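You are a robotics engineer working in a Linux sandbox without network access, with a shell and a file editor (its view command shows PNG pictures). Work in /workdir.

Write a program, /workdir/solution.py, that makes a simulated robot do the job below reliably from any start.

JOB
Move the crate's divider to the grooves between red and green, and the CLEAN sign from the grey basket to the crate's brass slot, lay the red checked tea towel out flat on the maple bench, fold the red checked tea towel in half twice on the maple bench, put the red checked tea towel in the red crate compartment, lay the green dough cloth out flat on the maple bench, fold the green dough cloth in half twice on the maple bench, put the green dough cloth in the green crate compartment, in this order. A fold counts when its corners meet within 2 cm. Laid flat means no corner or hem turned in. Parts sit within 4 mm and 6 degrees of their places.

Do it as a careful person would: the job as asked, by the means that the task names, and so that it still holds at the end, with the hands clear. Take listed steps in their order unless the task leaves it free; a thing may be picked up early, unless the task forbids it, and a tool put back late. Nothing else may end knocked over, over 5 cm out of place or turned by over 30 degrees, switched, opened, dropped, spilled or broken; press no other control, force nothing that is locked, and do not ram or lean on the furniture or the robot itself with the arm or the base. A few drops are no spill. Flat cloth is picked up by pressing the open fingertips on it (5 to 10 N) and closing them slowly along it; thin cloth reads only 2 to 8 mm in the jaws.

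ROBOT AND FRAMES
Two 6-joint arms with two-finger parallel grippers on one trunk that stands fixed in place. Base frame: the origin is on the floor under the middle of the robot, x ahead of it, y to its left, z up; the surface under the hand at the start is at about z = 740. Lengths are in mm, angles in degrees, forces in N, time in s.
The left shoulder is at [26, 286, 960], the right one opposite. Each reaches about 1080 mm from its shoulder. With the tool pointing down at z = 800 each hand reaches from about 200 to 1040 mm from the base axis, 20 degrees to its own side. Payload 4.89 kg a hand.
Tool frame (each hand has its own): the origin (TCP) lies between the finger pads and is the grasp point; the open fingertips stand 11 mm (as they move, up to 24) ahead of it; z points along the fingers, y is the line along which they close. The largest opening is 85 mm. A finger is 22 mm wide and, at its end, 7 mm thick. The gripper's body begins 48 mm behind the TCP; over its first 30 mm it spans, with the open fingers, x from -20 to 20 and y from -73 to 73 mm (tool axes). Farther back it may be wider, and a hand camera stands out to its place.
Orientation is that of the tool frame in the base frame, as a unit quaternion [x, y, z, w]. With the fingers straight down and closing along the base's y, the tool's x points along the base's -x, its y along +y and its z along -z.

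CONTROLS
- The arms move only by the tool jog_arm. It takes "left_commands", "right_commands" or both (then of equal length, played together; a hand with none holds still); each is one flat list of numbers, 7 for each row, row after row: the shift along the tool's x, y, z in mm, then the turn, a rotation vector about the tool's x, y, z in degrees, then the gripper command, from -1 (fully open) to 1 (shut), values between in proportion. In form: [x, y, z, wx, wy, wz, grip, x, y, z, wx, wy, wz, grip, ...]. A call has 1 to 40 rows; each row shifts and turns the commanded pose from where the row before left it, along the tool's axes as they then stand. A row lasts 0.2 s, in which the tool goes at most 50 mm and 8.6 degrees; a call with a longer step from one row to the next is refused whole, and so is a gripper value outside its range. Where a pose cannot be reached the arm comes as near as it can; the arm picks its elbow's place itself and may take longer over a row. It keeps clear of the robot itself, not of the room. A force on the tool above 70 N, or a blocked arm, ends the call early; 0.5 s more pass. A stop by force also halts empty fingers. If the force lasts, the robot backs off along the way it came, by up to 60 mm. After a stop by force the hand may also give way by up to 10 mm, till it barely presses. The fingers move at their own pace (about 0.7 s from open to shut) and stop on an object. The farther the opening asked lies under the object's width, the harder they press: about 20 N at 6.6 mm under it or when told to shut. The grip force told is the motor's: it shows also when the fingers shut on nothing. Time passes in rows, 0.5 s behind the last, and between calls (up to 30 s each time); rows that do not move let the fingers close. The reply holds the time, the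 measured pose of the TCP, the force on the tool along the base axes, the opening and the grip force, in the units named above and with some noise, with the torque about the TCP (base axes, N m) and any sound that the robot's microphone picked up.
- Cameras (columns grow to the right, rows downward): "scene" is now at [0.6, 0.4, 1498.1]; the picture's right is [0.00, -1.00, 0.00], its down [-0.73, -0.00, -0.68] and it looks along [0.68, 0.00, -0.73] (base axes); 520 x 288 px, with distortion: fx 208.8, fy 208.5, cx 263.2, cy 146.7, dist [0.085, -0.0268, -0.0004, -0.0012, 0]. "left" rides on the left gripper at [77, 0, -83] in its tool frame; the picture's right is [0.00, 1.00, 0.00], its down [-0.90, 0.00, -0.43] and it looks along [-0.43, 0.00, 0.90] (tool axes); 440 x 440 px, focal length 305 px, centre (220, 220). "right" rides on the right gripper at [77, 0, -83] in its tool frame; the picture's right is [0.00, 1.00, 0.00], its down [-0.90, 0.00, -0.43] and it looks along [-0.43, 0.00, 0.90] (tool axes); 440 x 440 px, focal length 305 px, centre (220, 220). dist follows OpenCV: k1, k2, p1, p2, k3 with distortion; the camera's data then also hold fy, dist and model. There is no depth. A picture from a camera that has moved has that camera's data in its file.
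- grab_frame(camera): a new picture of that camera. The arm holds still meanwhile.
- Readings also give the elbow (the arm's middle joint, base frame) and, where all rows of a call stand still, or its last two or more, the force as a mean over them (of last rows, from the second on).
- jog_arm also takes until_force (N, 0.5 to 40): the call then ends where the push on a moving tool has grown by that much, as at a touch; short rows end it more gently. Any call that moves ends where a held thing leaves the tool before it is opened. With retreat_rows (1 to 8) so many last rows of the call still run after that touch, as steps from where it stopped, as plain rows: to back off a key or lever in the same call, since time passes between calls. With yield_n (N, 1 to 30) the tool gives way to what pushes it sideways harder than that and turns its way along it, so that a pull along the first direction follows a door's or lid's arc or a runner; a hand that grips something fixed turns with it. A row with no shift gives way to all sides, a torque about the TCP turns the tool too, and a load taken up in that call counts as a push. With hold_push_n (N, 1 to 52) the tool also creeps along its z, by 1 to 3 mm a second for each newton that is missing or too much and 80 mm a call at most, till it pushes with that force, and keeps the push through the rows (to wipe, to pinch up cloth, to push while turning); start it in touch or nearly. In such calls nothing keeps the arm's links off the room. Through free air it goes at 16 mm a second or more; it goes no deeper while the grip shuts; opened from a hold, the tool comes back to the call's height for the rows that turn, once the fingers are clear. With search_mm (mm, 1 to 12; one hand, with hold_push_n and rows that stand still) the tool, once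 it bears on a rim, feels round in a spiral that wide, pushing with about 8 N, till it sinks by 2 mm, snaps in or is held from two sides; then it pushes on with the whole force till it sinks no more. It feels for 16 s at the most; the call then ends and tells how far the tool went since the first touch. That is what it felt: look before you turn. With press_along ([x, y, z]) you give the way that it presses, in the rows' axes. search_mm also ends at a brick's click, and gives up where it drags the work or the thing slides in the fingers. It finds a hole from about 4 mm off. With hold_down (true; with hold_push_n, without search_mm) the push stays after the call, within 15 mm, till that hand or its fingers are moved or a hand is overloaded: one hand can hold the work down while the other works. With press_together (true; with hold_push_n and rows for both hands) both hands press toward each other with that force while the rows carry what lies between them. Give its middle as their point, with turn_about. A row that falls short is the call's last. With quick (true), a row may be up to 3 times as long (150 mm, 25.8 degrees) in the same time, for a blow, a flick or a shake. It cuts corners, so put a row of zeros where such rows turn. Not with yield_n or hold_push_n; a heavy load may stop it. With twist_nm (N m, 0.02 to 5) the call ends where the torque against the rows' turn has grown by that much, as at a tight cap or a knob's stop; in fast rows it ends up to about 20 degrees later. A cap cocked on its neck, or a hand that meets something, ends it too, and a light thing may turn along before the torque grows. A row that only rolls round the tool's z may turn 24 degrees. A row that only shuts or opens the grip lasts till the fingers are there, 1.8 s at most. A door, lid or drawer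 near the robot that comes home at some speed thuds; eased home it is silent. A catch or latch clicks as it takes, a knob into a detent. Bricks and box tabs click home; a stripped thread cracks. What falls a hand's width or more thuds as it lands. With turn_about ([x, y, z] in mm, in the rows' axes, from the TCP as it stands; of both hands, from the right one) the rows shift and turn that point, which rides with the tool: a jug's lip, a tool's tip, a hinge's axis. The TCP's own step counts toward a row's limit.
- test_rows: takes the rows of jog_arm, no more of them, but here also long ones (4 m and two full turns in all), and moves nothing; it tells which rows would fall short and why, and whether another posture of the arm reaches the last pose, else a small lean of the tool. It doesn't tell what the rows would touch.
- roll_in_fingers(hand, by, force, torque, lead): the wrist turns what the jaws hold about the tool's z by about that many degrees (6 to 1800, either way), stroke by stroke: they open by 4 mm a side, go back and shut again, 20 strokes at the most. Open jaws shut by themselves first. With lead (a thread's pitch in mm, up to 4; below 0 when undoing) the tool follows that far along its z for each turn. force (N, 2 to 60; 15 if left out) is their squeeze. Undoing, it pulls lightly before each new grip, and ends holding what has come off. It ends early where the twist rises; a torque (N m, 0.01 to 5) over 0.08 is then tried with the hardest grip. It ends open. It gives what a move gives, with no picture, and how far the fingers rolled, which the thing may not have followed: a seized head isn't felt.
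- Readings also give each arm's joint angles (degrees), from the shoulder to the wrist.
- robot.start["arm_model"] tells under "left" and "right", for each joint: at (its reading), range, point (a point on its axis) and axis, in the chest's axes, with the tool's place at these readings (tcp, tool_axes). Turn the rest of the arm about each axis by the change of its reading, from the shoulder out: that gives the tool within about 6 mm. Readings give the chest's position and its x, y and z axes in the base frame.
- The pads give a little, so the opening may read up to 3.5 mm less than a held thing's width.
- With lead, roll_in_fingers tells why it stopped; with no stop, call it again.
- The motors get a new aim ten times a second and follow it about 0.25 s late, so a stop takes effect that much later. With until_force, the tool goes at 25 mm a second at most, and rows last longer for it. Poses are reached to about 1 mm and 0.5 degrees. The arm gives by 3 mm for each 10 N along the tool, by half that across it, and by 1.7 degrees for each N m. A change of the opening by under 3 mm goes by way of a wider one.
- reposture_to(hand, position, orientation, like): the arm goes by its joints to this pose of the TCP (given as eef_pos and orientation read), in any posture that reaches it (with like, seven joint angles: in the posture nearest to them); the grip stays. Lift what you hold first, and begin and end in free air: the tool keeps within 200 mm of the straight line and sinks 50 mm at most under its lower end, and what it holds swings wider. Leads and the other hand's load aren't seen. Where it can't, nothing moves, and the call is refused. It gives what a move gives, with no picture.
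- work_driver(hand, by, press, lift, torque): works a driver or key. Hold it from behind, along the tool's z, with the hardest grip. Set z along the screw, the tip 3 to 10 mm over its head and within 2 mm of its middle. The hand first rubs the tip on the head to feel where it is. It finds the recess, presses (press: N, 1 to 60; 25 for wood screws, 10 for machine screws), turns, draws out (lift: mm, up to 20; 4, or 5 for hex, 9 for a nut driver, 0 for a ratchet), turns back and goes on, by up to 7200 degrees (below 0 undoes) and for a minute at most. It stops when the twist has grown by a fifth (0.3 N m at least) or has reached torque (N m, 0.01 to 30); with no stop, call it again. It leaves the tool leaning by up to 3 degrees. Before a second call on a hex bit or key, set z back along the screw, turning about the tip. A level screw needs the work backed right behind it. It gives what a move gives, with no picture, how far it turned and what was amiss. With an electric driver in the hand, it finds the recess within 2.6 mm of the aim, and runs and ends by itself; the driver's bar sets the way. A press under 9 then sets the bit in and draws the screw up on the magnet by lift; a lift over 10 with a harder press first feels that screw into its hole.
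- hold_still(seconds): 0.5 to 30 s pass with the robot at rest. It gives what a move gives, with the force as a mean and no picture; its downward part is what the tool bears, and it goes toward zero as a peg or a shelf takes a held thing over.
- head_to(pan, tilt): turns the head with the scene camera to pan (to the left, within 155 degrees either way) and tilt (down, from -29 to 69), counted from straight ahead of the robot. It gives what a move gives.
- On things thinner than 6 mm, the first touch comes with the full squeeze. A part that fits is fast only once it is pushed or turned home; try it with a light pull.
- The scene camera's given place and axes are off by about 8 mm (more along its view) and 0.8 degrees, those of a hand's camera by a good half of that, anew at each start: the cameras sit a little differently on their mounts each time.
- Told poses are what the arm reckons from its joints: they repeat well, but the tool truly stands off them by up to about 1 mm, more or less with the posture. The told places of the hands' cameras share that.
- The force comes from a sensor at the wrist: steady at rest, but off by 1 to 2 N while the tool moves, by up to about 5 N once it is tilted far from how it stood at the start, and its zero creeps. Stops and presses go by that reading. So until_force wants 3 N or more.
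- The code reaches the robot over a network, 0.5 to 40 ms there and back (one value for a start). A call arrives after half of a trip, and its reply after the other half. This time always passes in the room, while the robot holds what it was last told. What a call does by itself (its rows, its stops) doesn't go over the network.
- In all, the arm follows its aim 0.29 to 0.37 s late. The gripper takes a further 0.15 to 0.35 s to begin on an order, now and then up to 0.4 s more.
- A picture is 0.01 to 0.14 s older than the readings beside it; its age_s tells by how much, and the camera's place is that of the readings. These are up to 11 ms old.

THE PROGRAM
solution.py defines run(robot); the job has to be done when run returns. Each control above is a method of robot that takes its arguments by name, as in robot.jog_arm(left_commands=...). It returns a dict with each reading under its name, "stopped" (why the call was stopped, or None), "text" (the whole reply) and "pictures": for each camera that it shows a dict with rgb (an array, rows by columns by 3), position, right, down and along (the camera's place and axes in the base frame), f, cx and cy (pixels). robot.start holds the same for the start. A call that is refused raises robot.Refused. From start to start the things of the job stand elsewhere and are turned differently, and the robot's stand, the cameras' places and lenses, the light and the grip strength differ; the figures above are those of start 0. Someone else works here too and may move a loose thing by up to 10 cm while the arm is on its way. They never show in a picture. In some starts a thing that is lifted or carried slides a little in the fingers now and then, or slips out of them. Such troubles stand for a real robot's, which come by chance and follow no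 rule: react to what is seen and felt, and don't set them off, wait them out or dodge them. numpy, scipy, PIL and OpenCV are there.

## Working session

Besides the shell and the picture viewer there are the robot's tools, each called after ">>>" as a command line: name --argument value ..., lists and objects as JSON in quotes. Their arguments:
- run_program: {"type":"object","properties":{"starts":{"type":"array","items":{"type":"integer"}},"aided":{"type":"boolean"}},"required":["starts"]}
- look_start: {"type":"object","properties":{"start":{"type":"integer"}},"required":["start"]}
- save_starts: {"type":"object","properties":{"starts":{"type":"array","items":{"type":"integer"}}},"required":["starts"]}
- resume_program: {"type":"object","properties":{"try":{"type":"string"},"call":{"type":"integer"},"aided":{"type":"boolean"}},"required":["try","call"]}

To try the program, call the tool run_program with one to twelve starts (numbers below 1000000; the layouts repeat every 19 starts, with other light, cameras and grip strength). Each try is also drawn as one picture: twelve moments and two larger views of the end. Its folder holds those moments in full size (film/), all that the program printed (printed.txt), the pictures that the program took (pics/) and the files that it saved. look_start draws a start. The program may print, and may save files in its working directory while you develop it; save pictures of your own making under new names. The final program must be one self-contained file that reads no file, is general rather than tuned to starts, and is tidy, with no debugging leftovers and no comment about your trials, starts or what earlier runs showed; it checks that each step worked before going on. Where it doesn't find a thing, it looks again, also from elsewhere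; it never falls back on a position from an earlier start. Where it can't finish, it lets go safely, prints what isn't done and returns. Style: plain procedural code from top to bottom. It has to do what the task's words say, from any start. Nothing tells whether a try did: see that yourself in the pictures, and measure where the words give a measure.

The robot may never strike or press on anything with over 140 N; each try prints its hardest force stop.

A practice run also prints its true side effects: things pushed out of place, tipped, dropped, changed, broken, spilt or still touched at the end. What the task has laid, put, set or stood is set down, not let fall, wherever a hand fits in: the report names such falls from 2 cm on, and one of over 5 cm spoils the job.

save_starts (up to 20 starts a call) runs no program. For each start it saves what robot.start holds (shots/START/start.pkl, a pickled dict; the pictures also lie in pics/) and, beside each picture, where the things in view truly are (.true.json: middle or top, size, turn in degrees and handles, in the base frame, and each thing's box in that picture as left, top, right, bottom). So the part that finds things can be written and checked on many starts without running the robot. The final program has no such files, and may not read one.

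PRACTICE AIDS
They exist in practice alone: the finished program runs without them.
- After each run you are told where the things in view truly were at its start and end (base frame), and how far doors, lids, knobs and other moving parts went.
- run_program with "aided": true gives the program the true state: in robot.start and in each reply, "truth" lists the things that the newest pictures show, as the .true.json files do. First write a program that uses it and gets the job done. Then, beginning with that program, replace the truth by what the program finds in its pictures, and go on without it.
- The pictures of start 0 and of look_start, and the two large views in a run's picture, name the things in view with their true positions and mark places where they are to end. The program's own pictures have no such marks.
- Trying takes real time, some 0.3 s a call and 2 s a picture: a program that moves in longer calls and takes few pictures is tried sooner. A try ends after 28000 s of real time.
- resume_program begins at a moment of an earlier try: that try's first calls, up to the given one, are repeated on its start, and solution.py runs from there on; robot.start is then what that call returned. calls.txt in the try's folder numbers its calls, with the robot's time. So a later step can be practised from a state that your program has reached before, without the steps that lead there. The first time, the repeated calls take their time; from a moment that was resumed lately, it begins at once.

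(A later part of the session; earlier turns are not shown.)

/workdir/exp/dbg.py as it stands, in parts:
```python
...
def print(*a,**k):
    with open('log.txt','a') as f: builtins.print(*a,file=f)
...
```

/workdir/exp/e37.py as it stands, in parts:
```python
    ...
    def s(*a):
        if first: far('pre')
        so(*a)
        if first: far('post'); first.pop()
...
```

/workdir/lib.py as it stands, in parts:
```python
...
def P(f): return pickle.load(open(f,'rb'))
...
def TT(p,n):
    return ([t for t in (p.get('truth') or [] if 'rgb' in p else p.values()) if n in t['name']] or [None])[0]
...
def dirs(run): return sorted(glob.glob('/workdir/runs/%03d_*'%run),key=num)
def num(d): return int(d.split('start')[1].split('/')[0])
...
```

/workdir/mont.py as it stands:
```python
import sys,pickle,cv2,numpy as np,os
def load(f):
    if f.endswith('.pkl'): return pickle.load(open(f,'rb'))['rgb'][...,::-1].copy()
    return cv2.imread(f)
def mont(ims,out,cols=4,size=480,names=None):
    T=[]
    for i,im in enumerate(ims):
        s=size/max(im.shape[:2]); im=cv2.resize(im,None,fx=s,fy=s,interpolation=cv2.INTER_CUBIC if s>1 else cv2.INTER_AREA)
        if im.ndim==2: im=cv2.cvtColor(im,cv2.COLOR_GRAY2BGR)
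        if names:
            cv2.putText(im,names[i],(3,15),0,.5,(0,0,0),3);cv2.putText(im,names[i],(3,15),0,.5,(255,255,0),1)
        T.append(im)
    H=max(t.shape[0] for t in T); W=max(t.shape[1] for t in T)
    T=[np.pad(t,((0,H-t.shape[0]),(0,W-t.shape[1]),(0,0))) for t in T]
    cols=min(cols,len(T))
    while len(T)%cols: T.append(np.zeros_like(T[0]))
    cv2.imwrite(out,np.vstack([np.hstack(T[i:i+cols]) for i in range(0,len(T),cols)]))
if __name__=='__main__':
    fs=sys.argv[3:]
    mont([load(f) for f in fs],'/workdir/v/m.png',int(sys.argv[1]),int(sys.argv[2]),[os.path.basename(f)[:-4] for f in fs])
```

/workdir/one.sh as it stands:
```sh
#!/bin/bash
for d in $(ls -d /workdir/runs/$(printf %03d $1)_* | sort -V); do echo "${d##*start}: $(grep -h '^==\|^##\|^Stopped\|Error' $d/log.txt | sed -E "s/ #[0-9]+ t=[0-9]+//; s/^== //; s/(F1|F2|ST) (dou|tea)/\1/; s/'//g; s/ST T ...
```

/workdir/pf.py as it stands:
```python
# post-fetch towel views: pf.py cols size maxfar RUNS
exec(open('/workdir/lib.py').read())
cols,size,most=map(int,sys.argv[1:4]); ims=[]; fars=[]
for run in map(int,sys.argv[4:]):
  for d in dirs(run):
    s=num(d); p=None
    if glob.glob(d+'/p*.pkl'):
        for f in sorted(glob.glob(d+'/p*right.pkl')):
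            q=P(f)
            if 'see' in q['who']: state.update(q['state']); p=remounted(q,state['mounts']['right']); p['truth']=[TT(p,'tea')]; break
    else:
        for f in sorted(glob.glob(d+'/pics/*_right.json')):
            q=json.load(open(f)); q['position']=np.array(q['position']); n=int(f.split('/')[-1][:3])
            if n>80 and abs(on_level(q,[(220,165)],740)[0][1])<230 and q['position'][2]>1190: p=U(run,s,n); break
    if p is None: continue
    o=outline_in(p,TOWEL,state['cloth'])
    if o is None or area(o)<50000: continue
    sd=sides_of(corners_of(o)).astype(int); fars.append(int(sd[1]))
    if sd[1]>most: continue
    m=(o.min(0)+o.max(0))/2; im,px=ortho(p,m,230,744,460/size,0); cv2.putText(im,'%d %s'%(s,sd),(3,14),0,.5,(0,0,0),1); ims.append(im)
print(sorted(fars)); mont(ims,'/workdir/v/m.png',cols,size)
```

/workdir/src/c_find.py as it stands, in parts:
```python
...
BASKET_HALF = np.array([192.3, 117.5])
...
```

>>> run_program --starts '[350,361,144,145,146,147,148,149,150,151,153,154]' --aided true

```text
start 350: the program ran to its end; ended at 294 s after 117 calls; force stops 1, the hardest at 70 N; side effects: none; picture: runs/066_start350/film.png
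truly, at the start (base frame, mm): linen crate middle [578.0, -307.0, 765.0], turned 105.0 degrees; crate divider middle [416.0, -349.0, 779.0], turned 105.0 degrees; clean sign middle [376.0, 369.0, 781.0], turned -93.0 degrees; red checked tea towel middle [657.0, 354.0, 759.0], its own corners [[762.0, 457.0, 746.0], [566.0, 470.0, 768.0], [581.0, 250.0, 747.0], [739.0, 243.0, 749.0]], 32% lying open; maple bench top [760.0, 90.0, 740.0], turned 90.0 degrees; red crate compartment top [482.0, -332.0, 746.0], turned 105.0 degrees; green dough cloth middle [486.0, 364.0, 758.0], its own corners [[567.0, 443.0, 766.0], [396.0, 464.0, 753.0], [388.0, 270.0, 745.0], [574.0, 264.0, 745.0]], 46% lying open; green crate compartment top [674.0, -282.0, 746.0], turned 105.0 degrees; grey wash basket middle [569.0, 359.0, 767.0], turned -93.0 degrees
truly, at the end (base frame, mm): linen crate middle [590.0, -440.0, 765.0], turned 90.0 degrees; crate divider middle [422.0, -440.0, 779.0], turned 90.0 degrees; clean sign middle [362.0, 361.0, 781.0], turned -84.0 degrees; red checked tea towel middle [543.0, -37.0, 744.0], its own corners [[393.0, 108.0, 741.0], [370.0, -169.0, 741.0], [728.0, -190.0, 741.0], [746.0, 106.0, 742.0]], 85% lying open; maple bench top [760.0, 90.0, 740.0], turned 90.0 degrees; green dough cloth middle [475.0, 373.0, 757.0], its own corners [[568.0, 470.0, 745.0], [366.0, 469.0, 755.0], [389.0, 260.0, 745.0], [588.0, 286.0, 745.0]], 53% lying open; grey wash basket middle [554.0, 380.0, 767.0], turned -84.0 degrees

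start 361: the program ran to its end; ended at 237 s after 91 calls; force stops 0; side effects: none; picture: runs/066_start361/film.png
truly, at the start (base frame, mm): linen crate middle [734.0, -473.0, 765.0], turned 109.0 degrees; crate divider middle [576.0, -529.0, 779.0], turned 109.0 degrees; clean sign middle [436.0, 290.0, 781.0], turned -86.0 degrees; red checked tea towel middle [717.0, 308.0, 759.0], its own corners [[808.0, 423.0, 746.0], [613.0, 412.0, 768.0], [653.0, 195.0, 747.0], [811.0, 207.0, 749.0]], 32% lying open; maple bench top [810.0, -10.0, 740.0], turned 90.0 degrees; red crate compartment top [641.0, -506.0, 746.0], turned 109.0 degrees; green dough cloth middle [545.0, 298.0, 758.0], its own corners [[617.0, 385.0, 767.0], [445.0, 386.0, 753.0], [459.0, 193.0, 745.0], [645.0, 208.0, 745.0]], 45% lying open; green crate compartment top [828.0, -440.0, 746.0], turned 109.0 degrees; grey wash basket middle [629.0, 302.0, 767.0], turned -86.0 degrees
truly, at the end (base frame, mm): linen crate middle [655.0, -442.0, 765.0], turned 91.0 degrees; crate divider middle [488.0, -447.0, 779.0], turned 92.0 degrees; clean sign middle [432.0, 329.0, 781.0], turned -90.0 degrees; red checked tea towel middle [571.0, -52.0, 742.0], its own corners [[715.0, 168.0, 741.0], [466.0, 141.0, 741.0], [427.0, -262.0, 741.0], [722.0, -252.0, 746.0]], 96% lying open; maple bench top [810.0, -10.0, 740.0], turned 90.0 degrees; red crate compartment top [557.0, -445.0, 746.0], turned 91.0 degrees; green dough cloth middle [544.0, 331.0, 758.0], its own corners [[638.0, 418.0, 745.0], [447.0, 425.0, 753.0], [450.0, 231.0, 745.0], [649.0, 237.0, 745.0]], 49% lying open; grey wash basket middle [625.0, 330.0, 767.0], turned -90.0 degrees

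start 144: the program ran to its end; ended at 228 s after 95 calls; force stops 0; side effects: none; picture: runs/066_start144/film.png
truly, at the start (base frame, mm): linen crate middle [943.0, -299.0, 765.0], turned -144.0 degrees; crate divider middle [1042.0, -434.0, 779.0], turned -144.0 degrees; clean sign middle [434.0, 453.0, 781.0], turned -100.0 degrees; red checked tea towel middle [710.0, 403.0, 759.0], its own corners [[827.0, 493.0, 746.0], [634.0, 530.0, 768.0], [622.0, 309.0, 747.0], [777.0, 283.0, 749.0]], 33% lying open; maple bench top [810.0, 90.0, 740.0], turned 90.0 degrees; red crate compartment top [1001.0, -379.0, 746.0], turned -144.0 degrees; green dough cloth middle [541.0, 435.0, 758.0], its own corners [[632.0, 502.0, 766.0], [465.0, 545.0, 753.0], [433.0, 353.0, 745.0], [616.0, 324.0, 745.0]], 46% lying open; green crate compartment top [884.0, -219.0, 746.0], turned -144.0 degrees; grey wash basket middle [623.0, 419.0, 767.0], turned -100.0 degrees
truly, at the end (base frame, mm): linen crate middle [645.0, -440.0, 765.0], turned -91.0 degrees; crate divider middle [812.0, -443.0, 779.0], turned -91.0 degrees; clean sign middle [410.0, 351.0, 781.0], turned -90.0 degrees; red checked tea towel middle [600.0, -48.0, 745.0], its own corners [[671.0, -148.0, 741.0], [670.0, -145.0, 748.0], [673.0, -150.0, 746.0], [673.0, -148.0, 744.0]], 26% lying open; maple bench top [810.0, 90.0, 740.0], turned 90.0 degrees; green dough cloth middle [522.0, 351.0, 757.0], its own corners [[619.0, 436.0, 745.0], [426.0, 446.0, 753.0], [426.0, 252.0, 745.0], [624.0, 254.0, 745.0]], 49% lying open; grey wash basket middle [603.0, 349.0, 767.0], turned -90.0 degrees
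truly, parts that move: second window handle turns from 0 (shut) to 90 (open) degrees: 0 at the start, 0 to 0 on the way, 0 at the end

start 145: the program ran to its end; ended at 206 s after 91 calls; force stops 0; side effects: none; picture: runs/066_start145/film.png
truly, at the start (base frame, mm): linen crate middle [649.0, -293.0, 765.0], turned 174.0 degrees; crate divider middle [631.0, -459.0, 779.0], turned 174.0 degrees; clean sign middle [339.0, 385.0, 781.0], turned -89.0 degrees; red checked tea towel middle [620.0, 389.0, 759.0], its own corners [[717.0, 498.0, 746.0], [522.0, 498.0, 768.0], [551.0, 280.0, 747.0], [709.0, 283.0, 749.0]], 32% lying open; maple bench top [710.0, 90.0, 740.0], turned 90.0 degrees; red crate compartment top [639.0, -391.0, 746.0], turned 174.0 degrees; green dough cloth middle [448.0, 388.0, 758.0], its own corners [[524.0, 471.0, 767.0], [353.0, 481.0, 753.0], [357.0, 287.0, 745.0], [543.0, 293.0, 745.0]], 46% lying open; green crate compartment top [659.0, -194.0, 746.0], turned 174.0 degrees; grey wash basket middle [532.0, 388.0, 767.0], turned -89.0 degrees
truly, at the end (base frame, mm): linen crate middle [576.0, -441.0, 765.0], turned 91.0 degrees; crate divider middle [409.0, -444.0, 779.0], turned 91.0 degrees; clean sign middle [362.0, 379.0, 781.0], turned -90.0 degrees; red checked tea towel middle [496.0, -39.0, 745.0], its own corners [[570.0, -136.0, 741.0], [570.0, -135.0, 747.0], [570.0, -139.0, 743.0], [575.0, -131.0, 745.0]], 27% lying open; maple bench top [710.0, 90.0, 740.0], turned 90.0 degrees; red crate compartment top [478.0, -443.0, 746.0], turned 91.0 degrees; green dough cloth middle [472.0, 380.0, 757.0], its own corners [[562.0, 469.0, 745.0], [376.0, 475.0, 753.0], [379.0, 280.0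, 745.0], [576.0, 285.0, 745.0]], 50% lying open; green crate compartment top [676.0, -439.0, 746.0], turned 91.0 degrees; grey wash basket middle [555.0, 380.0, 767.0], turned -90.0 degrees

start 146: the program ran to its end; ended at 216 s after 91 calls; force stops 0; side effects: none; picture: runs/066_start146/film.png
truly, at the start (base frame, mm): linen crate middle [796.0, -393.0, 765.0], turned -151.0 degrees; crate divider middle [877.0, -540.0, 779.0], turned -151.0 degrees; clean sign middle [440.0, 290.0, 781.0], turned -79.0 degrees; red checked tea towel middle [716.0, 342.0, 759.0], its own corners [[793.0, 467.0, 746.0], [601.0, 433.0, 768.0], [667.0, 223.0, 747.0], [822.0, 254.0, 749.0]], 32% lying open; maple bench top [810.0, -10.0, 740.0], turned 90.0 degrees; red crate compartment top [844.0, -480.0, 746.0], turned -151.0 degrees; green dough cloth middle [547.0, 312.0, 758.0], its own corners [[607.0, 407.0, 767.0], [437.0, 387.0, 753.0], [475.0, 197.0, 745.0], [657.0, 234.0, 745.0]], 46% lying open; green crate compartment top [748.0, -306.0, 746.0], turned -151.0 degrees; grey wash basket middle [629.0, 326.0, 767.0], turned -79.0 degrees
truly, at the end (base frame, mm): linen crate middle [633.0, -440.0, 765.0], turned -91.0 degrees; crate divider middle [801.0, -443.0, 779.0], turned -91.0 degrees; clean sign middle [403.0, 360.0, 781.0], turned -90.0 degrees; red checked tea towel middle [597.0, -49.0, 745.0], its own corners [[672.0, -147.0, 742.0], [666.0, -147.0, 749.0], [671.0, -151.0, 748.0], [674.0, -145.0, 744.0]], 27% lying open; maple bench top [810.0, -10.0, 740.0], turned 90.0 degrees; green dough cloth middle [514.0, 360.0, 758.0], its own corners [[607.0, 447.0, 745.0], [419.0, 456.0, 754.0], [419.0, 261.0, 745.0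], [617.0, 264.0, 745.0]], 48% lying open; grey wash basket middle [597.0, 359.0, 767.0], turned -90.0 degrees

start 147: the program ran to its end; ended at 198 s after 90 calls; force stops 0; side effects: none; picture: runs/066_start147/film.png
truly, at the start (base frame, mm): linen crate middle [710.0, -444.0, 765.0], turned 124.0 degrees; crate divider middle [572.0, -538.0, 779.0], turned 124.0 degrees; clean sign middle [434.0, 292.0, 781.0], turned -84.0 degrees; red checked tea towel middle [714.0, 320.0, 759.0], its own corners [[801.0, 438.0, 746.0], [606.0, 421.0, 768.0], [654.0, 206.0, 747.0], [811.0, 223.0, 749.0]], 33% lying open; maple bench top [810.0, -10.0, 740.0], turned 90.0 degrees; red crate compartment top [629.0, -499.0, 746.0], turned 124.0 degrees; green dough cloth middle [542.0, 304.0, 758.0], its own corners [[610.0, 394.0, 767.0], [439.0, 389.0, 753.0], [460.0, 196.0, 745.0], [645.0, 218.0, 745.0]], 46% lying open; green crate compartment top [792.0, -387.0, 746.0], turned 124.0 degrees; grey wash basket middle [626.0, 312.0, 767.0], turned -84.0 degrees
truly, at the end (base frame, mm): linen crate middle [619.0, -440.0, 765.0], turned 91.0 degrees; crate divider middle [451.0, -443.0, 779.0], turned 91.0 degrees; clean sign middle [400.0, 361.0, 781.0], turned -90.0 degrees; red checked tea towel middle [598.0, -45.0, 745.0], its own corners [[670.0, -147.0, 741.0], [663.0, -139.0, 757.0], [670.0, -144.0, 749.0], [671.0, -145.0, 745.0]], 27% lying open; maple bench top [810.0, -10.0, 740.0], turned 90.0 degrees; green dough cloth middle [511.0, 361.0, 758.0], its own corners [[613.0, 443.0, 745.0], [415.0, 457.0, 753.0], [415.0, 262.0, 745.0], [614.0, 266.0, 745.0]], 48% lying open; grey wash basket middle [593.0, 360.0, 767.0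], turned -90.0 degrees

start 148: the program ran to its end; ended at 204 s after 92 calls; force stops 0; side effects: none; picture: runs/066_start148/film.png
truly, at the start (base frame, mm): linen crate middle [879.0, -377.0, 765.0], turned 10.0 degrees; crate divider middle [850.0, -212.0, 779.0], turned 10.0 degrees; clean sign middle [531.0, 363.0, 781.0], turned -86.0 degrees; red checked tea towel middle [812.0, 384.0, 759.0], its own corners [[902.0, 500.0, 746.0], [707.0, 487.0, 768.0], [750.0, 271.0, 747.0], [907.0, 284.0, 749.0]], 32% lying open; maple bench top [910.0, 90.0, 740.0], turned 90.0 degrees; red crate compartment top [862.0, -280.0, 746.0], turned 10.0 degrees; green dough cloth middle [640.0, 372.0, 758.0], its own corners [[711.0, 460.0, 767.0], [539.0, 460.0, 753.0], [556.0, 266.0, 745.0], [741.0, 284.0, 745.0]], 46% lying open; green crate compartment top [896.0, -475.0, 746.0], turned 10.0 degrees; grey wash basket middle [724.0, 378.0, 767.0], turned -86.0 degrees
truly, at the end (base frame, mm): linen crate middle [742.0, -466.0, 765.0], turned 89.0 degrees; crate divider middle [574.0, -463.0, 779.0], turned 89.0 degrees; clean sign middle [520.0, 268.0, 781.0], turned -90.0 degrees; red checked tea towel middle [695.0, -100.0, 745.0], its own corners [[766.0, -200.0, 741.0], [765.0, -198.0, 746.0], [769.0, -202.0, 744.0], [769.0, -199.0, 742.0]], 28% lying open; maple bench top [910.0, 90.0, 740.0], turned 90.0 degrees; green dough cloth middle [631.0, 269.0, 758.0], its own corners [[726.0, 356.0, 745.0], [534.0, 364.0, 753.0], [537.0, 169.0, 745.0], [734.0, 175.0, 745.0]], 50% lying open; grey wash basket middle [713.0, 269.0, 767.0], turned -90.0 degrees

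start 149: the program ran to its end; ended at 259 s after 102 calls; force stops 0; side effects: none; picture: runs/066_start149/film.png
truly, at the start (base frame, mm): linen crate middle [502.0, -292.0, 765.0], turned -90.0 degrees; crate divider middle [670.0, -292.0, 779.0], turned -90.0 degrees; clean sign middle [331.0, 221.0, 781.0], turned -84.0 degrees; red checked tea towel middle [610.0, 250.0, 759.0], its own corners [[698.0, 368.0, 746.0], [502.0, 350.0, 768.0], [551.0, 135.0, 747.0], [708.0, 153.0, 749.0]], 32% lying open; maple bench top [710.0, -10.0, 740.0], turned 90.0 degrees; red crate compartment top [601.0, -292.0, 746.0], turned -90.0 degrees; green dough cloth middle [439.0, 233.0, 758.0], its own corners [[508.0, 323.0, 767.0], [336.0, 318.0, 753.0], [358.0, 125.0, 745.0], [542.0, 147.0, 745.0]], 47% lying open; green crate compartment top [403.0, -292.0, 746.0], turned -90.0 degrees; grey wash basket middle [523.0, 241.0, 767.0], turned -84.0 degrees
truly, at the end (base frame, mm): linen crate middle [586.0, -440.0, 765.0], turned -90.0 degrees; crate divider middle [753.0, -441.0, 779.0], turned -90.0 degrees; clean sign middle [360.0, 378.0, 781.0], turned -90.0 degrees; red checked tea towel middle [492.0, -12.0, 745.0], its own corners [[565.0, -117.0, 748.0], [555.0, -120.0, 743.0], [551.0, -115.0, 741.0], [562.0, -106.0, 751.0]], 26% lying open; maple bench top [710.0, -10.0, 740.0], turned 90.0 degrees; red crate compartment top [684.0, -441.0, 746.0], turned -90.0 degrees; green dough cloth middle [471.0, 380.0, 758.0], its own corners [[564.0, 467.0, 745.0], [375.0, 475.0, 753.0], [377.0, 280.0, 745.0], [575.0, 285.0, 745.0]], 49% lying open; green crate compartment top [486.0, -440.0, 746.0], turned -90.0 degrees; grey wash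 basket middle [553.0, 379.0, 767.0], turned -90.0 degrees

start 150: the program ran to its end; ended at 206 s after 94 calls; force stops 0; side effects: none; picture: runs/066_start150/film.png
truly, at the start (base frame, mm): linen crate middle [724.0, -280.0, 765.0], turned 57.0 degrees; crate divider middle [583.0, -190.0, 779.0], turned 57.0 degrees; clean sign middle [426.0, 359.0, 781.0], turned -93.0 degrees; red checked tea towel middle [707.0, 343.0, 759.0], its own corners [[812.0, 446.0, 746.0], [616.0, 459.0, 768.0], [630.0, 239.0, 747.0], [788.0, 232.0, 749.0]], 32% lying open; maple bench top [810.0, 90.0, 740.0], turned 90.0 degrees; red crate compartment top [641.0, -227.0, 746.0], turned 57.0 degrees; green dough cloth middle [535.0, 354.0, 758.0], its own corners [[617.0, 432.0, 766.0], [446.0, 454.0, 753.0], [437.0, 260.0, 745.0], [623.0, 253.0, 745.0]], 46% lying open; green crate compartment top [808.0, -334.0, 746.0], turned 57.0 degrees; grey wash basket middle [619.0, 348.0, 767.0], turned -93.0 degrees
truly, at the end (base frame, mm): linen crate middle [656.0, -439.0, 765.0], turned 91.0 degrees; crate divider middle [489.0, -441.0, 779.0], turned 91.0 degrees; clean sign middle [436.0, 329.0, 781.0], turned -90.0 degrees; red checked tea towel middle [595.0, -62.0, 745.0], its own corners [[671.0, -160.0, 741.0], [668.0, -154.0, 750.0], [669.0, -161.0, 749.0], [674.0, -159.0, 745.0]], 27% lying open; maple bench top [810.0, 90.0, 740.0], turned 90.0 degrees; green dough cloth middle [547.0, 330.0, 758.0], its own corners [[646.0, 413.0, 745.0], [451.0, 425.0, 753.0], [453.0, 231.0, 745.0], [650.0, 235.0, 745.0]], 48% lying open; grey wash basket middle [629.0, 329.0, 767.0], turned -90.0 degrees

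start 151: the program ran to its end; ended at 214 s after 100 calls; force stops 0; side effects: none; picture: runs/066_start151/film.png
truly, at the start (base frame, mm): linen crate middle [765.0, -359.0, 765.0], turned -51.0 degrees; crate divider middle [896.0, -255.0, 779.0], turned -51.0 degrees; clean sign middle [488.0, 286.0, 781.0], turned -88.0 degrees; red checked tea towel middle [770.0, 296.0, 759.0], its own corners [[864.0, 408.0, 746.0], [669.0, 403.0, 768.0], [703.0, 185.0, 747.0], [860.0, 192.0, 749.0]], 32% lying open; maple bench top [860.0, 40.0, 740.0], turned 90.0 degrees; red crate compartment top [842.0, -298.0, 746.0], turned -51.0 degrees; green dough cloth middle [598.0, 291.0, 758.0], its own corners [[672.0, 376.0, 766.0], [500.0, 383.0, 753.0], [509.0, 189.0, 745.0], [694.0, 198.0, 745.0]], 46% lying open; green crate compartment top [688.0, -421.0, 746.0], turned -51.0 degrees; grey wash basket middle [681.0, 293.0, 767.0], turned -88.0 degrees
truly, at the end (base frame, mm): linen crate middle [706.0, -462.0, 765.0], turned -94.0 degrees; crate divider middle [874.0, -472.0, 779.0], turned -94.0 degrees; clean sign middle [474.0, 290.0, 781.0], turned -90.0 degrees; red checked tea towel middle [641.0, -88.0, 745.0], its own corners [[710.0, -191.0, 741.0], [711.0, -180.0, 756.0], [713.0, -188.0, 748.0], [713.0, -191.0, 744.0]], 26% lying open; maple bench top [860.0, 40.0, 740.0], turned 90.0 degrees; green dough cloth middle [585.0, 291.0, 757.0], its own corners [[681.0, 377.0, 745.0], [489.0, 387.0, 754.0], [490.0, 192.0, 745.0], [688.0, 196.0, 745.0]], 47% lying open; grey wash basket middle [667.0, 290.0, 767.0], turned -90.0 degrees

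start 153: the program ran to its end; ended at 206 s after 94 calls; force stops 0; side effects: none; picture: runs/066_start153/film.png
truly, at the start (base frame, mm): linen crate middle [664.0, -253.0, 765.0], turned -59.0 degrees; crate divider middle [808.0, -167.0, 779.0], turned -59.0 degrees; clean sign middle [430.0, 476.0, 781.0], turned -89.0 degrees; red checked tea towel middle [711.0, 479.0, 759.0], its own corners [[809.0, 588.0, 746.0], [613.0, 588.0, 768.0], [642.0, 370.0, 747.0], [799.0, 373.0, 749.0]], 32% lying open; maple bench top [810.0, 190.0, 740.0], turned 90.0 degrees; red crate compartment top [748.0, -203.0, 746.0], turned -59.0 degrees; green dough cloth middle [539.0, 478.0, 758.0], its own corners [[616.0, 561.0, 767.0], [444.0, 572.0, 753.0], [448.0, 378.0, 745.0], [633.0, 383.0, 745.0]], 47% lying open; green crate compartment top [578.0, -304.0, 746.0], turned -59.0 degrees; grey wash basket middle [623.0, 478.0, 767.0], turned -89.0 degrees
truly, at the end (base frame, mm): linen crate middle [645.0, -351.0, 765.0], turned -88.0 degrees; crate divider middle [813.0, -346.0, 779.0], turned -88.0 degrees; clean sign middle [411.0, 385.0, 781.0], turned -90.0 degrees; red checked tea towel middle [596.0, 15.0, 745.0], its own corners [[669.0, -84.0, 741.0], [671.0, -70.0, 751.0], [671.0, -83.0, 750.0], [676.0, -82.0, 749.0]], 27% lying open; maple bench top [810.0, 190.0, 740.0], turned 90.0 degrees; green dough cloth middle [522.0, 385.0, 758.0], its own corners [[617.0, 470.0, 745.0], [427.0, 480.0, 753.0], [427.0, 285.0, 745.0], [626.0, 289.0, 745.0]], 48% lying open; grey wash basket middle [604.0, 383.0, 767.0], turned -90.0 degrees

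start 154: the program ran to its end; ended at 253 s after 104 calls; force stops 0; side effects: none; picture: runs/066_start154/film.png
truly, at the start (base frame, mm): linen crate middle [693.0, -387.0, 765.0], turned -163.0 degrees; crate divider middle [741.0, -547.0, 779.0], turned -163.0 degrees; clean sign middle [432.0, 245.0, 781.0], turned -87.0 degrees; red checked tea towel middle [713.0, 262.0, 759.0], its own corners [[805.0, 376.0, 746.0], [609.0, 366.0, 768.0], [649.0, 149.0, 747.0], [806.0, 160.0, 749.0]], 32% lying open; maple bench top [810.0, -10.0, 740.0], turned 90.0 degrees; red crate compartment top [722.0, -481.0, 746.0], turned -163.0 degrees; green dough cloth middle [541.0, 252.0, 758.0], its own corners [[613.0, 339.0, 767.0], [441.0, 341.0, 753.0], [455.0, 148.0, 745.0], [640.0, 162.0, 745.0]], 46% lying open; green crate compartment top [665.0, -291.0, 746.0], turned -163.0 degrees; grey wash basket middle [625.0, 256.0, 767.0], turned -87.0 degrees
truly, at the end (base frame, mm): linen crate middle [654.0, -440.0, 765.0], turned -91.0 degrees; crate divider middle [821.0, -442.0, 779.0], turned -91.0 degrees; clean sign middle [426.0, 340.0, 781.0], turned -90.0 degrees; red checked tea towel middle [597.0, -48.0, 745.0], its own corners [[671.0, -148.0, 741.0], [668.0, -143.0, 747.0], [671.0, -148.0, 745.0], [670.0, -147.0, 743.0]], 28% lying open; maple bench top [810.0, -10.0, 740.0], turned 90.0 degrees; green dough cloth middle [537.0, 341.0, 757.0], its own corners [[630.0, 428.0, 745.0], [441.0, 436.0, 753.0], [442.0, 242.0, 745.0], [640.0, 246.0, 745.0]], 48% lying open; grey wash basket middle [619.0, 340.0, 767.0], turned -90.0 degrees
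```

```bash
cd /workdir && ./one.sh 66 420; python3 pf.py 6 310 500 66
```

```text
144: pre 347 222|post 409 267|flat tea 77/40 100/7<-2:372|F1 300 208 301 212 f(-1,-1,-3) n(-3,5,1)|F2 150 211 154 220 f(-2,0,-3) n(-3,5,2) tb(0,0,4) S 8|
145: pre 351 256|post 416 297|flat tea 82/23 99/8<-2:381|F1 298 207 301 210 f(-4,-4,-6) n(-7,5,-7)|F2 146 213 148 213 f(-5,-5,-4) n(0,4,4) tb(-2,-4,2) S 10|
146: pre 386 253|post 417 297|flat tea 84/38 100/12<-1:379|F1 295 208 300 210 f(-2,-1,-2) n(-6,5,0)|F2 149 214 148 222 f(-2,-2,-2) n(-5,4,1) tb(-4,-3,6) S 10|
147: pre 379 245|post 417 286|flat tea 81/30 100/13<-1:381|F1 300 206 298 210 f(-1,-2,-4) n(-2,5,-6)|F2 144 211 150 219 f(-1,-2,-4) n(-7,5,8) tb(-4,4,10) S 19|
148: pre 413 251|post 416 297|flat tea 81/32 100/8<-3:380|F1 300 208 301 209 f(-1,0,-3) n(-3,4,-2)|F2 147 210 153 222 f(-3,-1,-1) n(-4,4,2) tb(0,0,4) S 6|
149: pre 341 253|post 395 294|flat tea 78/33 100/12<89:261 100/9<89:376|F1 298 207 303 210 f(-3,6,-1) n(-2,10,-2)|F2 151 211 145 220 f(-4,5,-2) n(-3,11,3) tb(10,6,8) S 18|
150: pre 405 250|post 419 295|flat tea 81/25 100/7<0:382|F1 300 208 300 210 f(-3,-1,-5) n(-6,5,0)|F2 146 212 150 219 f(-3,-1,-4) n(-1,7,1) tb(-4,2,6) S 11|
151: pre 347 248|post 396 284|flat tea 77/33 100/13<-3:359|F1 294 208 301 209 f(-2,1,-3) n(-9,8,-10)|F2 145 211 150 219 f(-3,0,-3) n(-2,8,8) tb(0,7,10) S 19|
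153: pre 420 217|post 416 206|flat tea 80/18 100/11<2:367|F1 298 207 301 210 f(-3,-2,-7) n(-4,17,2)|F2 151 211 149 221 f(-7,-2,-8) n(0,13,1) tb(-2,6,6) S 17|
154: pre 358 257|post 415 295|flat tea 82/31 100/9<90:261 100/7<-91:378|F1 298 207 300 208 f(1,-1,-4) n(-4,5,0)|F2 147 210 151 217 f(1,-1,-2) n(-3,5,2) tb(-1,2,4) S 8|
350: pre 313 248|post 307 287|TOO MANY 73/35 72/34<92:237xx 69/34<93:249xx 66/35<93:246xx 85/25<90:253x|## CRASH Traceback (most recent call last):|    if len(D.get(lays,[]))>n: print(== TOO MANY,*D[lays]); raise RuntimeError(cap)|RuntimeError: cap|
361: pre 333 254|post 387 298|TOO MANY 81/35 99/18<-3:360 97/17<176:377 100/11<2:376 96/16<-179:382|## CRASH Traceback (most recent call last):|    if len(D.get(lays,[]))>n: print(== TOO MANY,*D[lays]); raise RuntimeError(cap)|RuntimeError: cap|
[360, 393, 394, 396, 403, 410, 413, 415, 415, 416, 417, 418]
```

View /workdir/v/m.png

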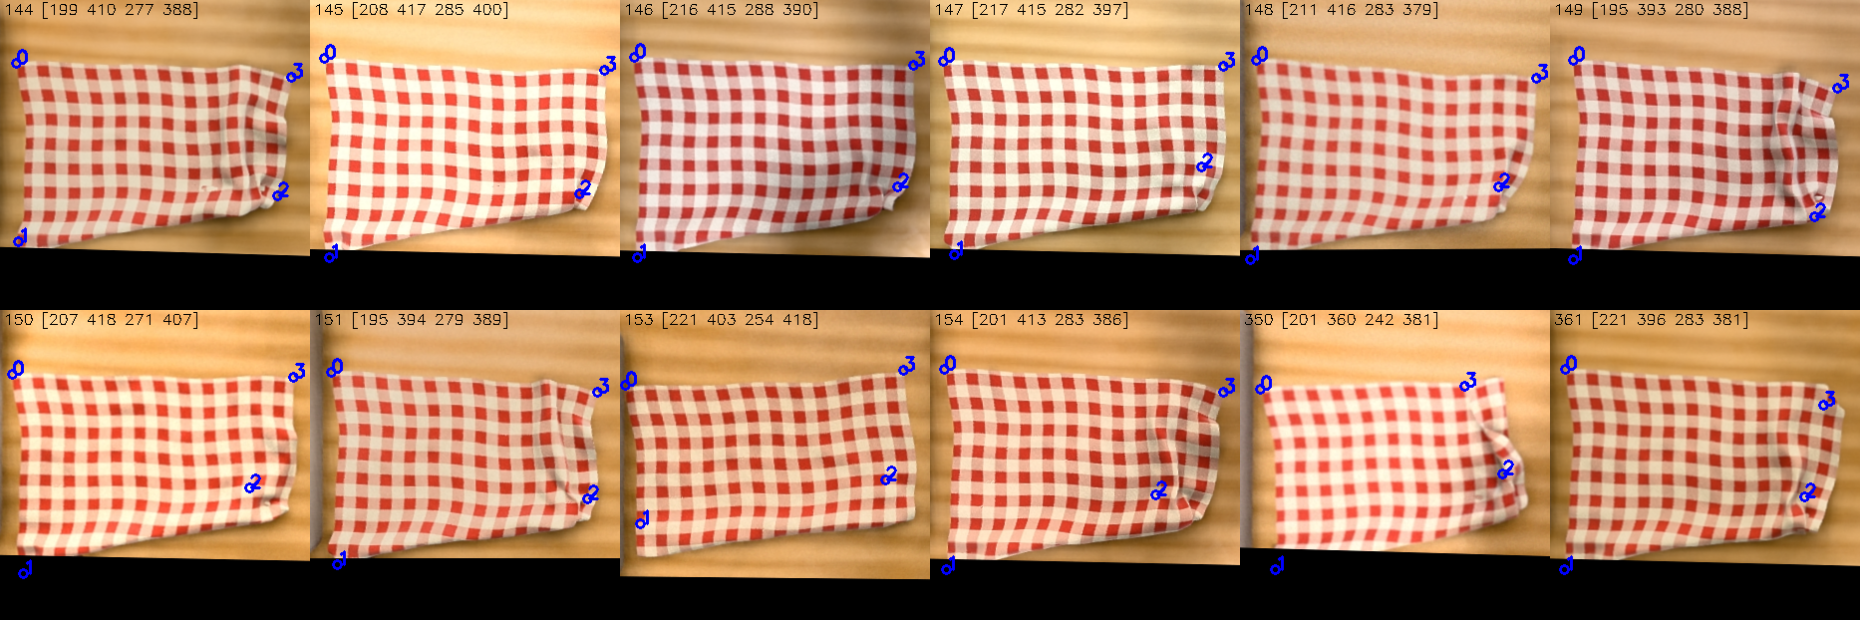

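```bash
cd /workdir && cat fv.py; python3 fv.py tea "[0,1,2,3,4]" 5 360 66,350,361,149,154; grep -n -i "stop" runs/066_start350/calls.txt | cut -c1-300 | head; ls runs/066_start350
```

```text
# fv.py name k cols size RUNS : k-th distinct flatten view, with chosen grips
exec(open('/workdir/lib.py').read())
name=sys.argv[1]; ks=eval(sys.argv[2]); cols=int(sys.argv[3]); size=int(sys.argv[4]); cl=TOWEL if name=='tea' else DOUGH_CLOTH; ims=[]
for spec in sys.argv[5:]:
  run,*ss=map(int,spec.split(','))
  for d in dirs(run):
    if ss and num(d) not in ss: continue
    ps=[p for f in sorted(glob.glob(d+'/p*right.pkl')) for p in [P(f)] if 'see' in p['who'] and (name=='tea')==(not p['state']['filled'])]
    if ps and ps[0]['truth']: ps=[p for p,q in zip(ps,ps[1:]+[None]) if q is None or not TT(q,name) or not TT(p,name) or TT(p,name)['own_corners']!=TT(q,name)['own_corners']]
    for k in ks:
        if k>=len(ps): ims.append(np.zeros((size,size,3),np.uint8)); continue
        p=ps[k]; state.update(p['state']); p=remounted(p,state['mounts']['right']); t=TT(p,name); p['truth']=[t] if t else []
        o=outline_in(p,cl,state['cloth']); m=(o.min(0)+o.max(0))/2; r=np.ptp(o,axis=0).max()/2+15
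        im,px=ortho(p,m,r,744,2*r/size,0)
        g=edge_grips(o,cl)[0]
        for pt,R in g.values():
            for s in (1,-1): cv2.line(im,px(pt+s*26*R[:2,1]+11*R[:2,0]),px(pt+s*26*R[:2,1]-11*R[:2,0]),(0,0,0),3)
        cv2.putText(im,'%d %s'%(num(d),sides_of(corners_of(o)).astype(int)),(3,14),0,.45,(0,0,0),1); ims.append(im)
mont(ims,'/workdir/v/m.png',cols,size)
calls.txt
film
film.png
log.txt
p002_scene.pkl
p004_right.pkl
p005_left.pkl
p007_right.pkl
p008_left.pkl
p010_right.pkl
p011_left.pkl
p013_right.pkl
p014_left.pkl
p021_right.pkl
p023_right.pkl
p026_left.pkl
p033_left.pkl
p035_left.pkl
p043_scene.pkl
p047_scene.pkl
p050_left.pkl
p052_right.pkl
p054_right.pkl
p063_right.pkl
p066_left.pkl
p068_right.pkl
p077_right.pkl
p080_left.pkl
p082_right.pkl
p089_right.pkl
p092_left.pkl
p099_left.pkl
p101_left.pkl
p103_right.pkl
p115_right.pkl
p117_right.pkl
pics
printed.txt
solution.py
```

View /workdir/v/m.png

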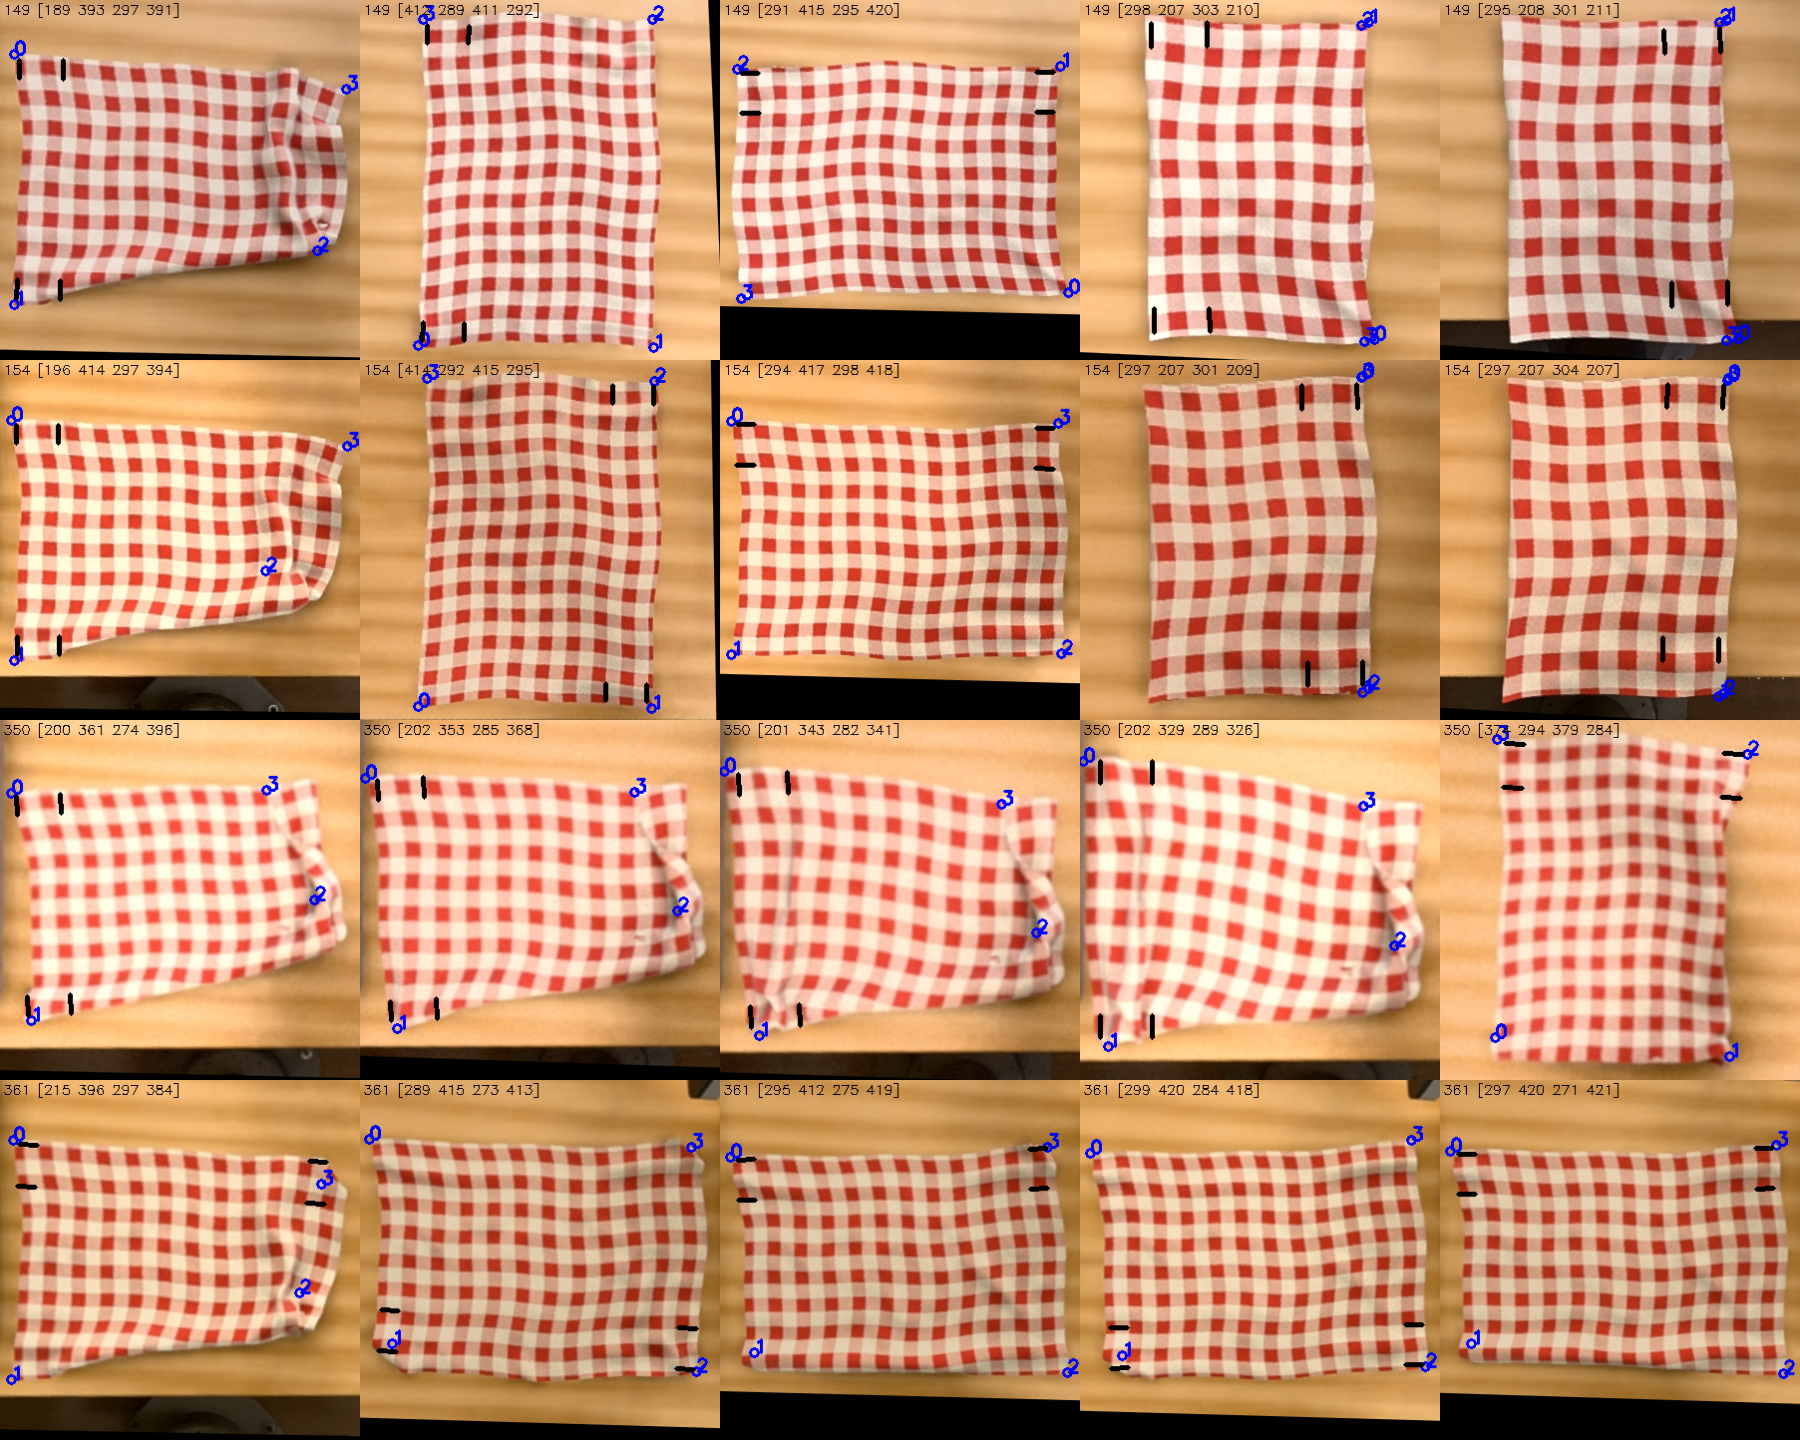

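```bash
cd /workdir && sed -n 52,100p runs/066_start350/calls.txt | cut -c1-200; grep -v "^==" runs/066_start350/log.txt | cut -c1-200 | head -30; python3 - <<'E'
exec(open('lib.py').read())
for d in dirs(66):
    ps=[P(f) for f in sorted(glob.glob(d+'/p*right.pkl'))]
    ps=[p for p in ps if 'see' in p['who']]
    p=ps[0]; s=p['state']; t=[TT(q,'tea') for q in ps if TT(q,'tea')][0]
    print(num(d),'work',np.round(s['work']),'basket',np.round(s['basket']),'crate',np.round(s['crate']),'bench',np.round(s['bench'][0]),np.array(t['own_corners'])[:,:2].astype(int).tolist())
print(BASKET_HALF,CRATE_HALF)
E
```

```text
52 104.6 s grab_frame
53 106.4 s jog_arm
54 106.5 s grab_frame
55 110.0 s jog_arm
56 119.8 s jog_arm
57 121.4 s jog_arm
58 123.4 s jog_arm
59 135.4 s jog_arm
60 137.0 s jog_arm
61 141.3 s jog_arm
62 143.3 s jog_arm
63 143.3 s grab_frame
64 145.2 s jog_arm
65 147.2 s jog_arm
66 147.2 s grab_frame
67 150.4 s jog_arm
68 150.5 s grab_frame
69 153.8 s jog_arm
70 158.8 s jog_arm
71 160.4 s jog_arm
72 162.4 s jog_arm
73 173.2 s jog_arm
74 174.8 s jog_arm
75 179.0 s jog_arm
76 181.0 s jog_arm
77 181.1 s grab_frame
78 183.0 s jog_arm
79 185.0 s jog_arm
80 185.0 s grab_frame
81 188.3 s jog_arm
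82 188.4 s grab_frame
83 191.7 s jog_arm
84 201.3 s jog_arm
85 202.9 s jog_arm
86 205.1 s jog_arm
87 209.3 s jog_arm
88 211.4 s jog_arm
89 211.4 s grab_frame
90 213.4 s jog_arm
91 215.5 s jog_arm
92 215.5 s grab_frame
93 218.3 s jog_arm
94 219.9 s jog_arm
95 221.3 s jog_arm
96 222.1 s jog_arm
97 223.5 s jog_arm
98 226.1 s jog_arm
99 226.1 s grab_frame
100 227.4 s jog_arm
  -- measure_edge 23 30.0 [ 335.7 -586.1]
  #40 jog 35r 23s t=76 l [690.9, 155.3, 1082.1] F[0.2, -2.2, -0.2] o2.0 g34.3 r [689.6, -203.1, 1082.6] F[0.1, 2.8, 0.0] o3.2 g15.2 stopped in row 32 (left hand): the force on the tool changed by as m
  #86 jog 7r 4s t=205 l [621.4, 234.9, 776.6] F[0.4, 0.0, 0.2] o52.0 g0.0 r [374.1, 222.0, 776.6] F[0.4, 0.6, 0.0] o52.0 g0.0 stopped in row 7 (left hand): the force on the tool passed its limit a ['s
## CRASH Traceback (most recent call last):
  File "solution.py", line 1721, in run
    try: f(robot)
         ~^^^^^^^
  File "solution.py", line 1802, in run
    fetch(TOWEL); c=lay_flat(TOWEL); c=fold_once(TOWEL,c)
                    ~~~~~~~~^^^^^^^
  File "solution.py", line 1743, in w
    r=f(*a,**k)
  File "solution.py", line 1378, in lay_flat
    grips, facing, size = (corner_grip if doubled % 4 == 3 else edge_grips)(outline, cloth)
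                          ~~~~~~~~~~~~~~~~~~~~~~~~~~~~~~~~~~~~~~~~~~~~~~~~~^^^^^^^^^^^^^^^^
  File "solution.py", line 1783, in g
    if len(D.get('lays',[]))>n: print('== TOO MANY',*D['lays']); raise RuntimeError('cap')
                                                                 ^^^^^^^^^^^^^^^^^^^^^^^^^
RuntimeError: cap

144 work [590. -39.] basket [610. 349. 180.] crate [ 640. -440.  179.] bench 387.0 [[697, 212], [432, 209], [499, -177], [676, -198]]
145 work [590. -24.] basket [559. 379. 180.] crate [ 581. -440.    1.] bench 285.0 [[684, 222], [387, 216], [482, -157], [666, -194]]
146 work [590. -34.] basket [603. 359. 180.] crate [ 626. -439.  179.] bench 384.0 [[699, 213], [401, 208], [506, -179], [687, -203]]
147 work [590. -34.] basket [599. 359. 180.] crate [ 625. -440.    1.] bench 387.0 [[699, 217], [411, 200], [542, -168], [692, -201]]
148 work [677. -92.] basket [720. 269. 180.] crate [ 750. -467.   -1.] bench 487.0 [[802, 141], [505, 149], [613, -220], [775, -276]]
149 work [590. -24.] basket [559. 379. 180.] crate [ 579. -440.  180.] bench 285.0 [[688, 215], [390, 215], [454, -144], [646, -179]]
150 work [590. -49.] basket [636. 329. 180.] crate [ 663. -438.    1.] bench 386.0 [[696, 204], [400, 188], [528, -149], [692, -215]]
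151 work [628. -79.] basket [673. 289. 180.] crate [ 701. -462.  176.] bench 438.0 [[751, 166], [464, 157], [562, -216], [720, -230]]
153 work [590.  22.] basket [610. 382. 180.] crate [ 637. -351.  182.] bench 385.0 [[707, 270], [500, 248], [566, -117], [728, -145]]
154 work [590. -44.] basket [625. 339. 180.] crate [ 647. -440.  179.] bench 386.0 [[703, 201], [405, 198], [516, -113], [670, -214]]
350 work [590. -24.] basket [570. 379. 180.] crate [ 596. -442.   -0.] bench 336.0 [[639, 256], [369, 233], [512, -105], [643, -48]]
361 work [590. -49.] basket [631. 329. 180.] crate [ 662. -443.    2.] bench 386.0 [[704, 194], [406, 196], [514, -162], [650, -190]]Traceback (most recent call last):
  File "<stdin>", line 7, in <module>
NameError: name 'CRATE_HALF' is not defined. Did you mean: 'CRATE_WALL'?
```

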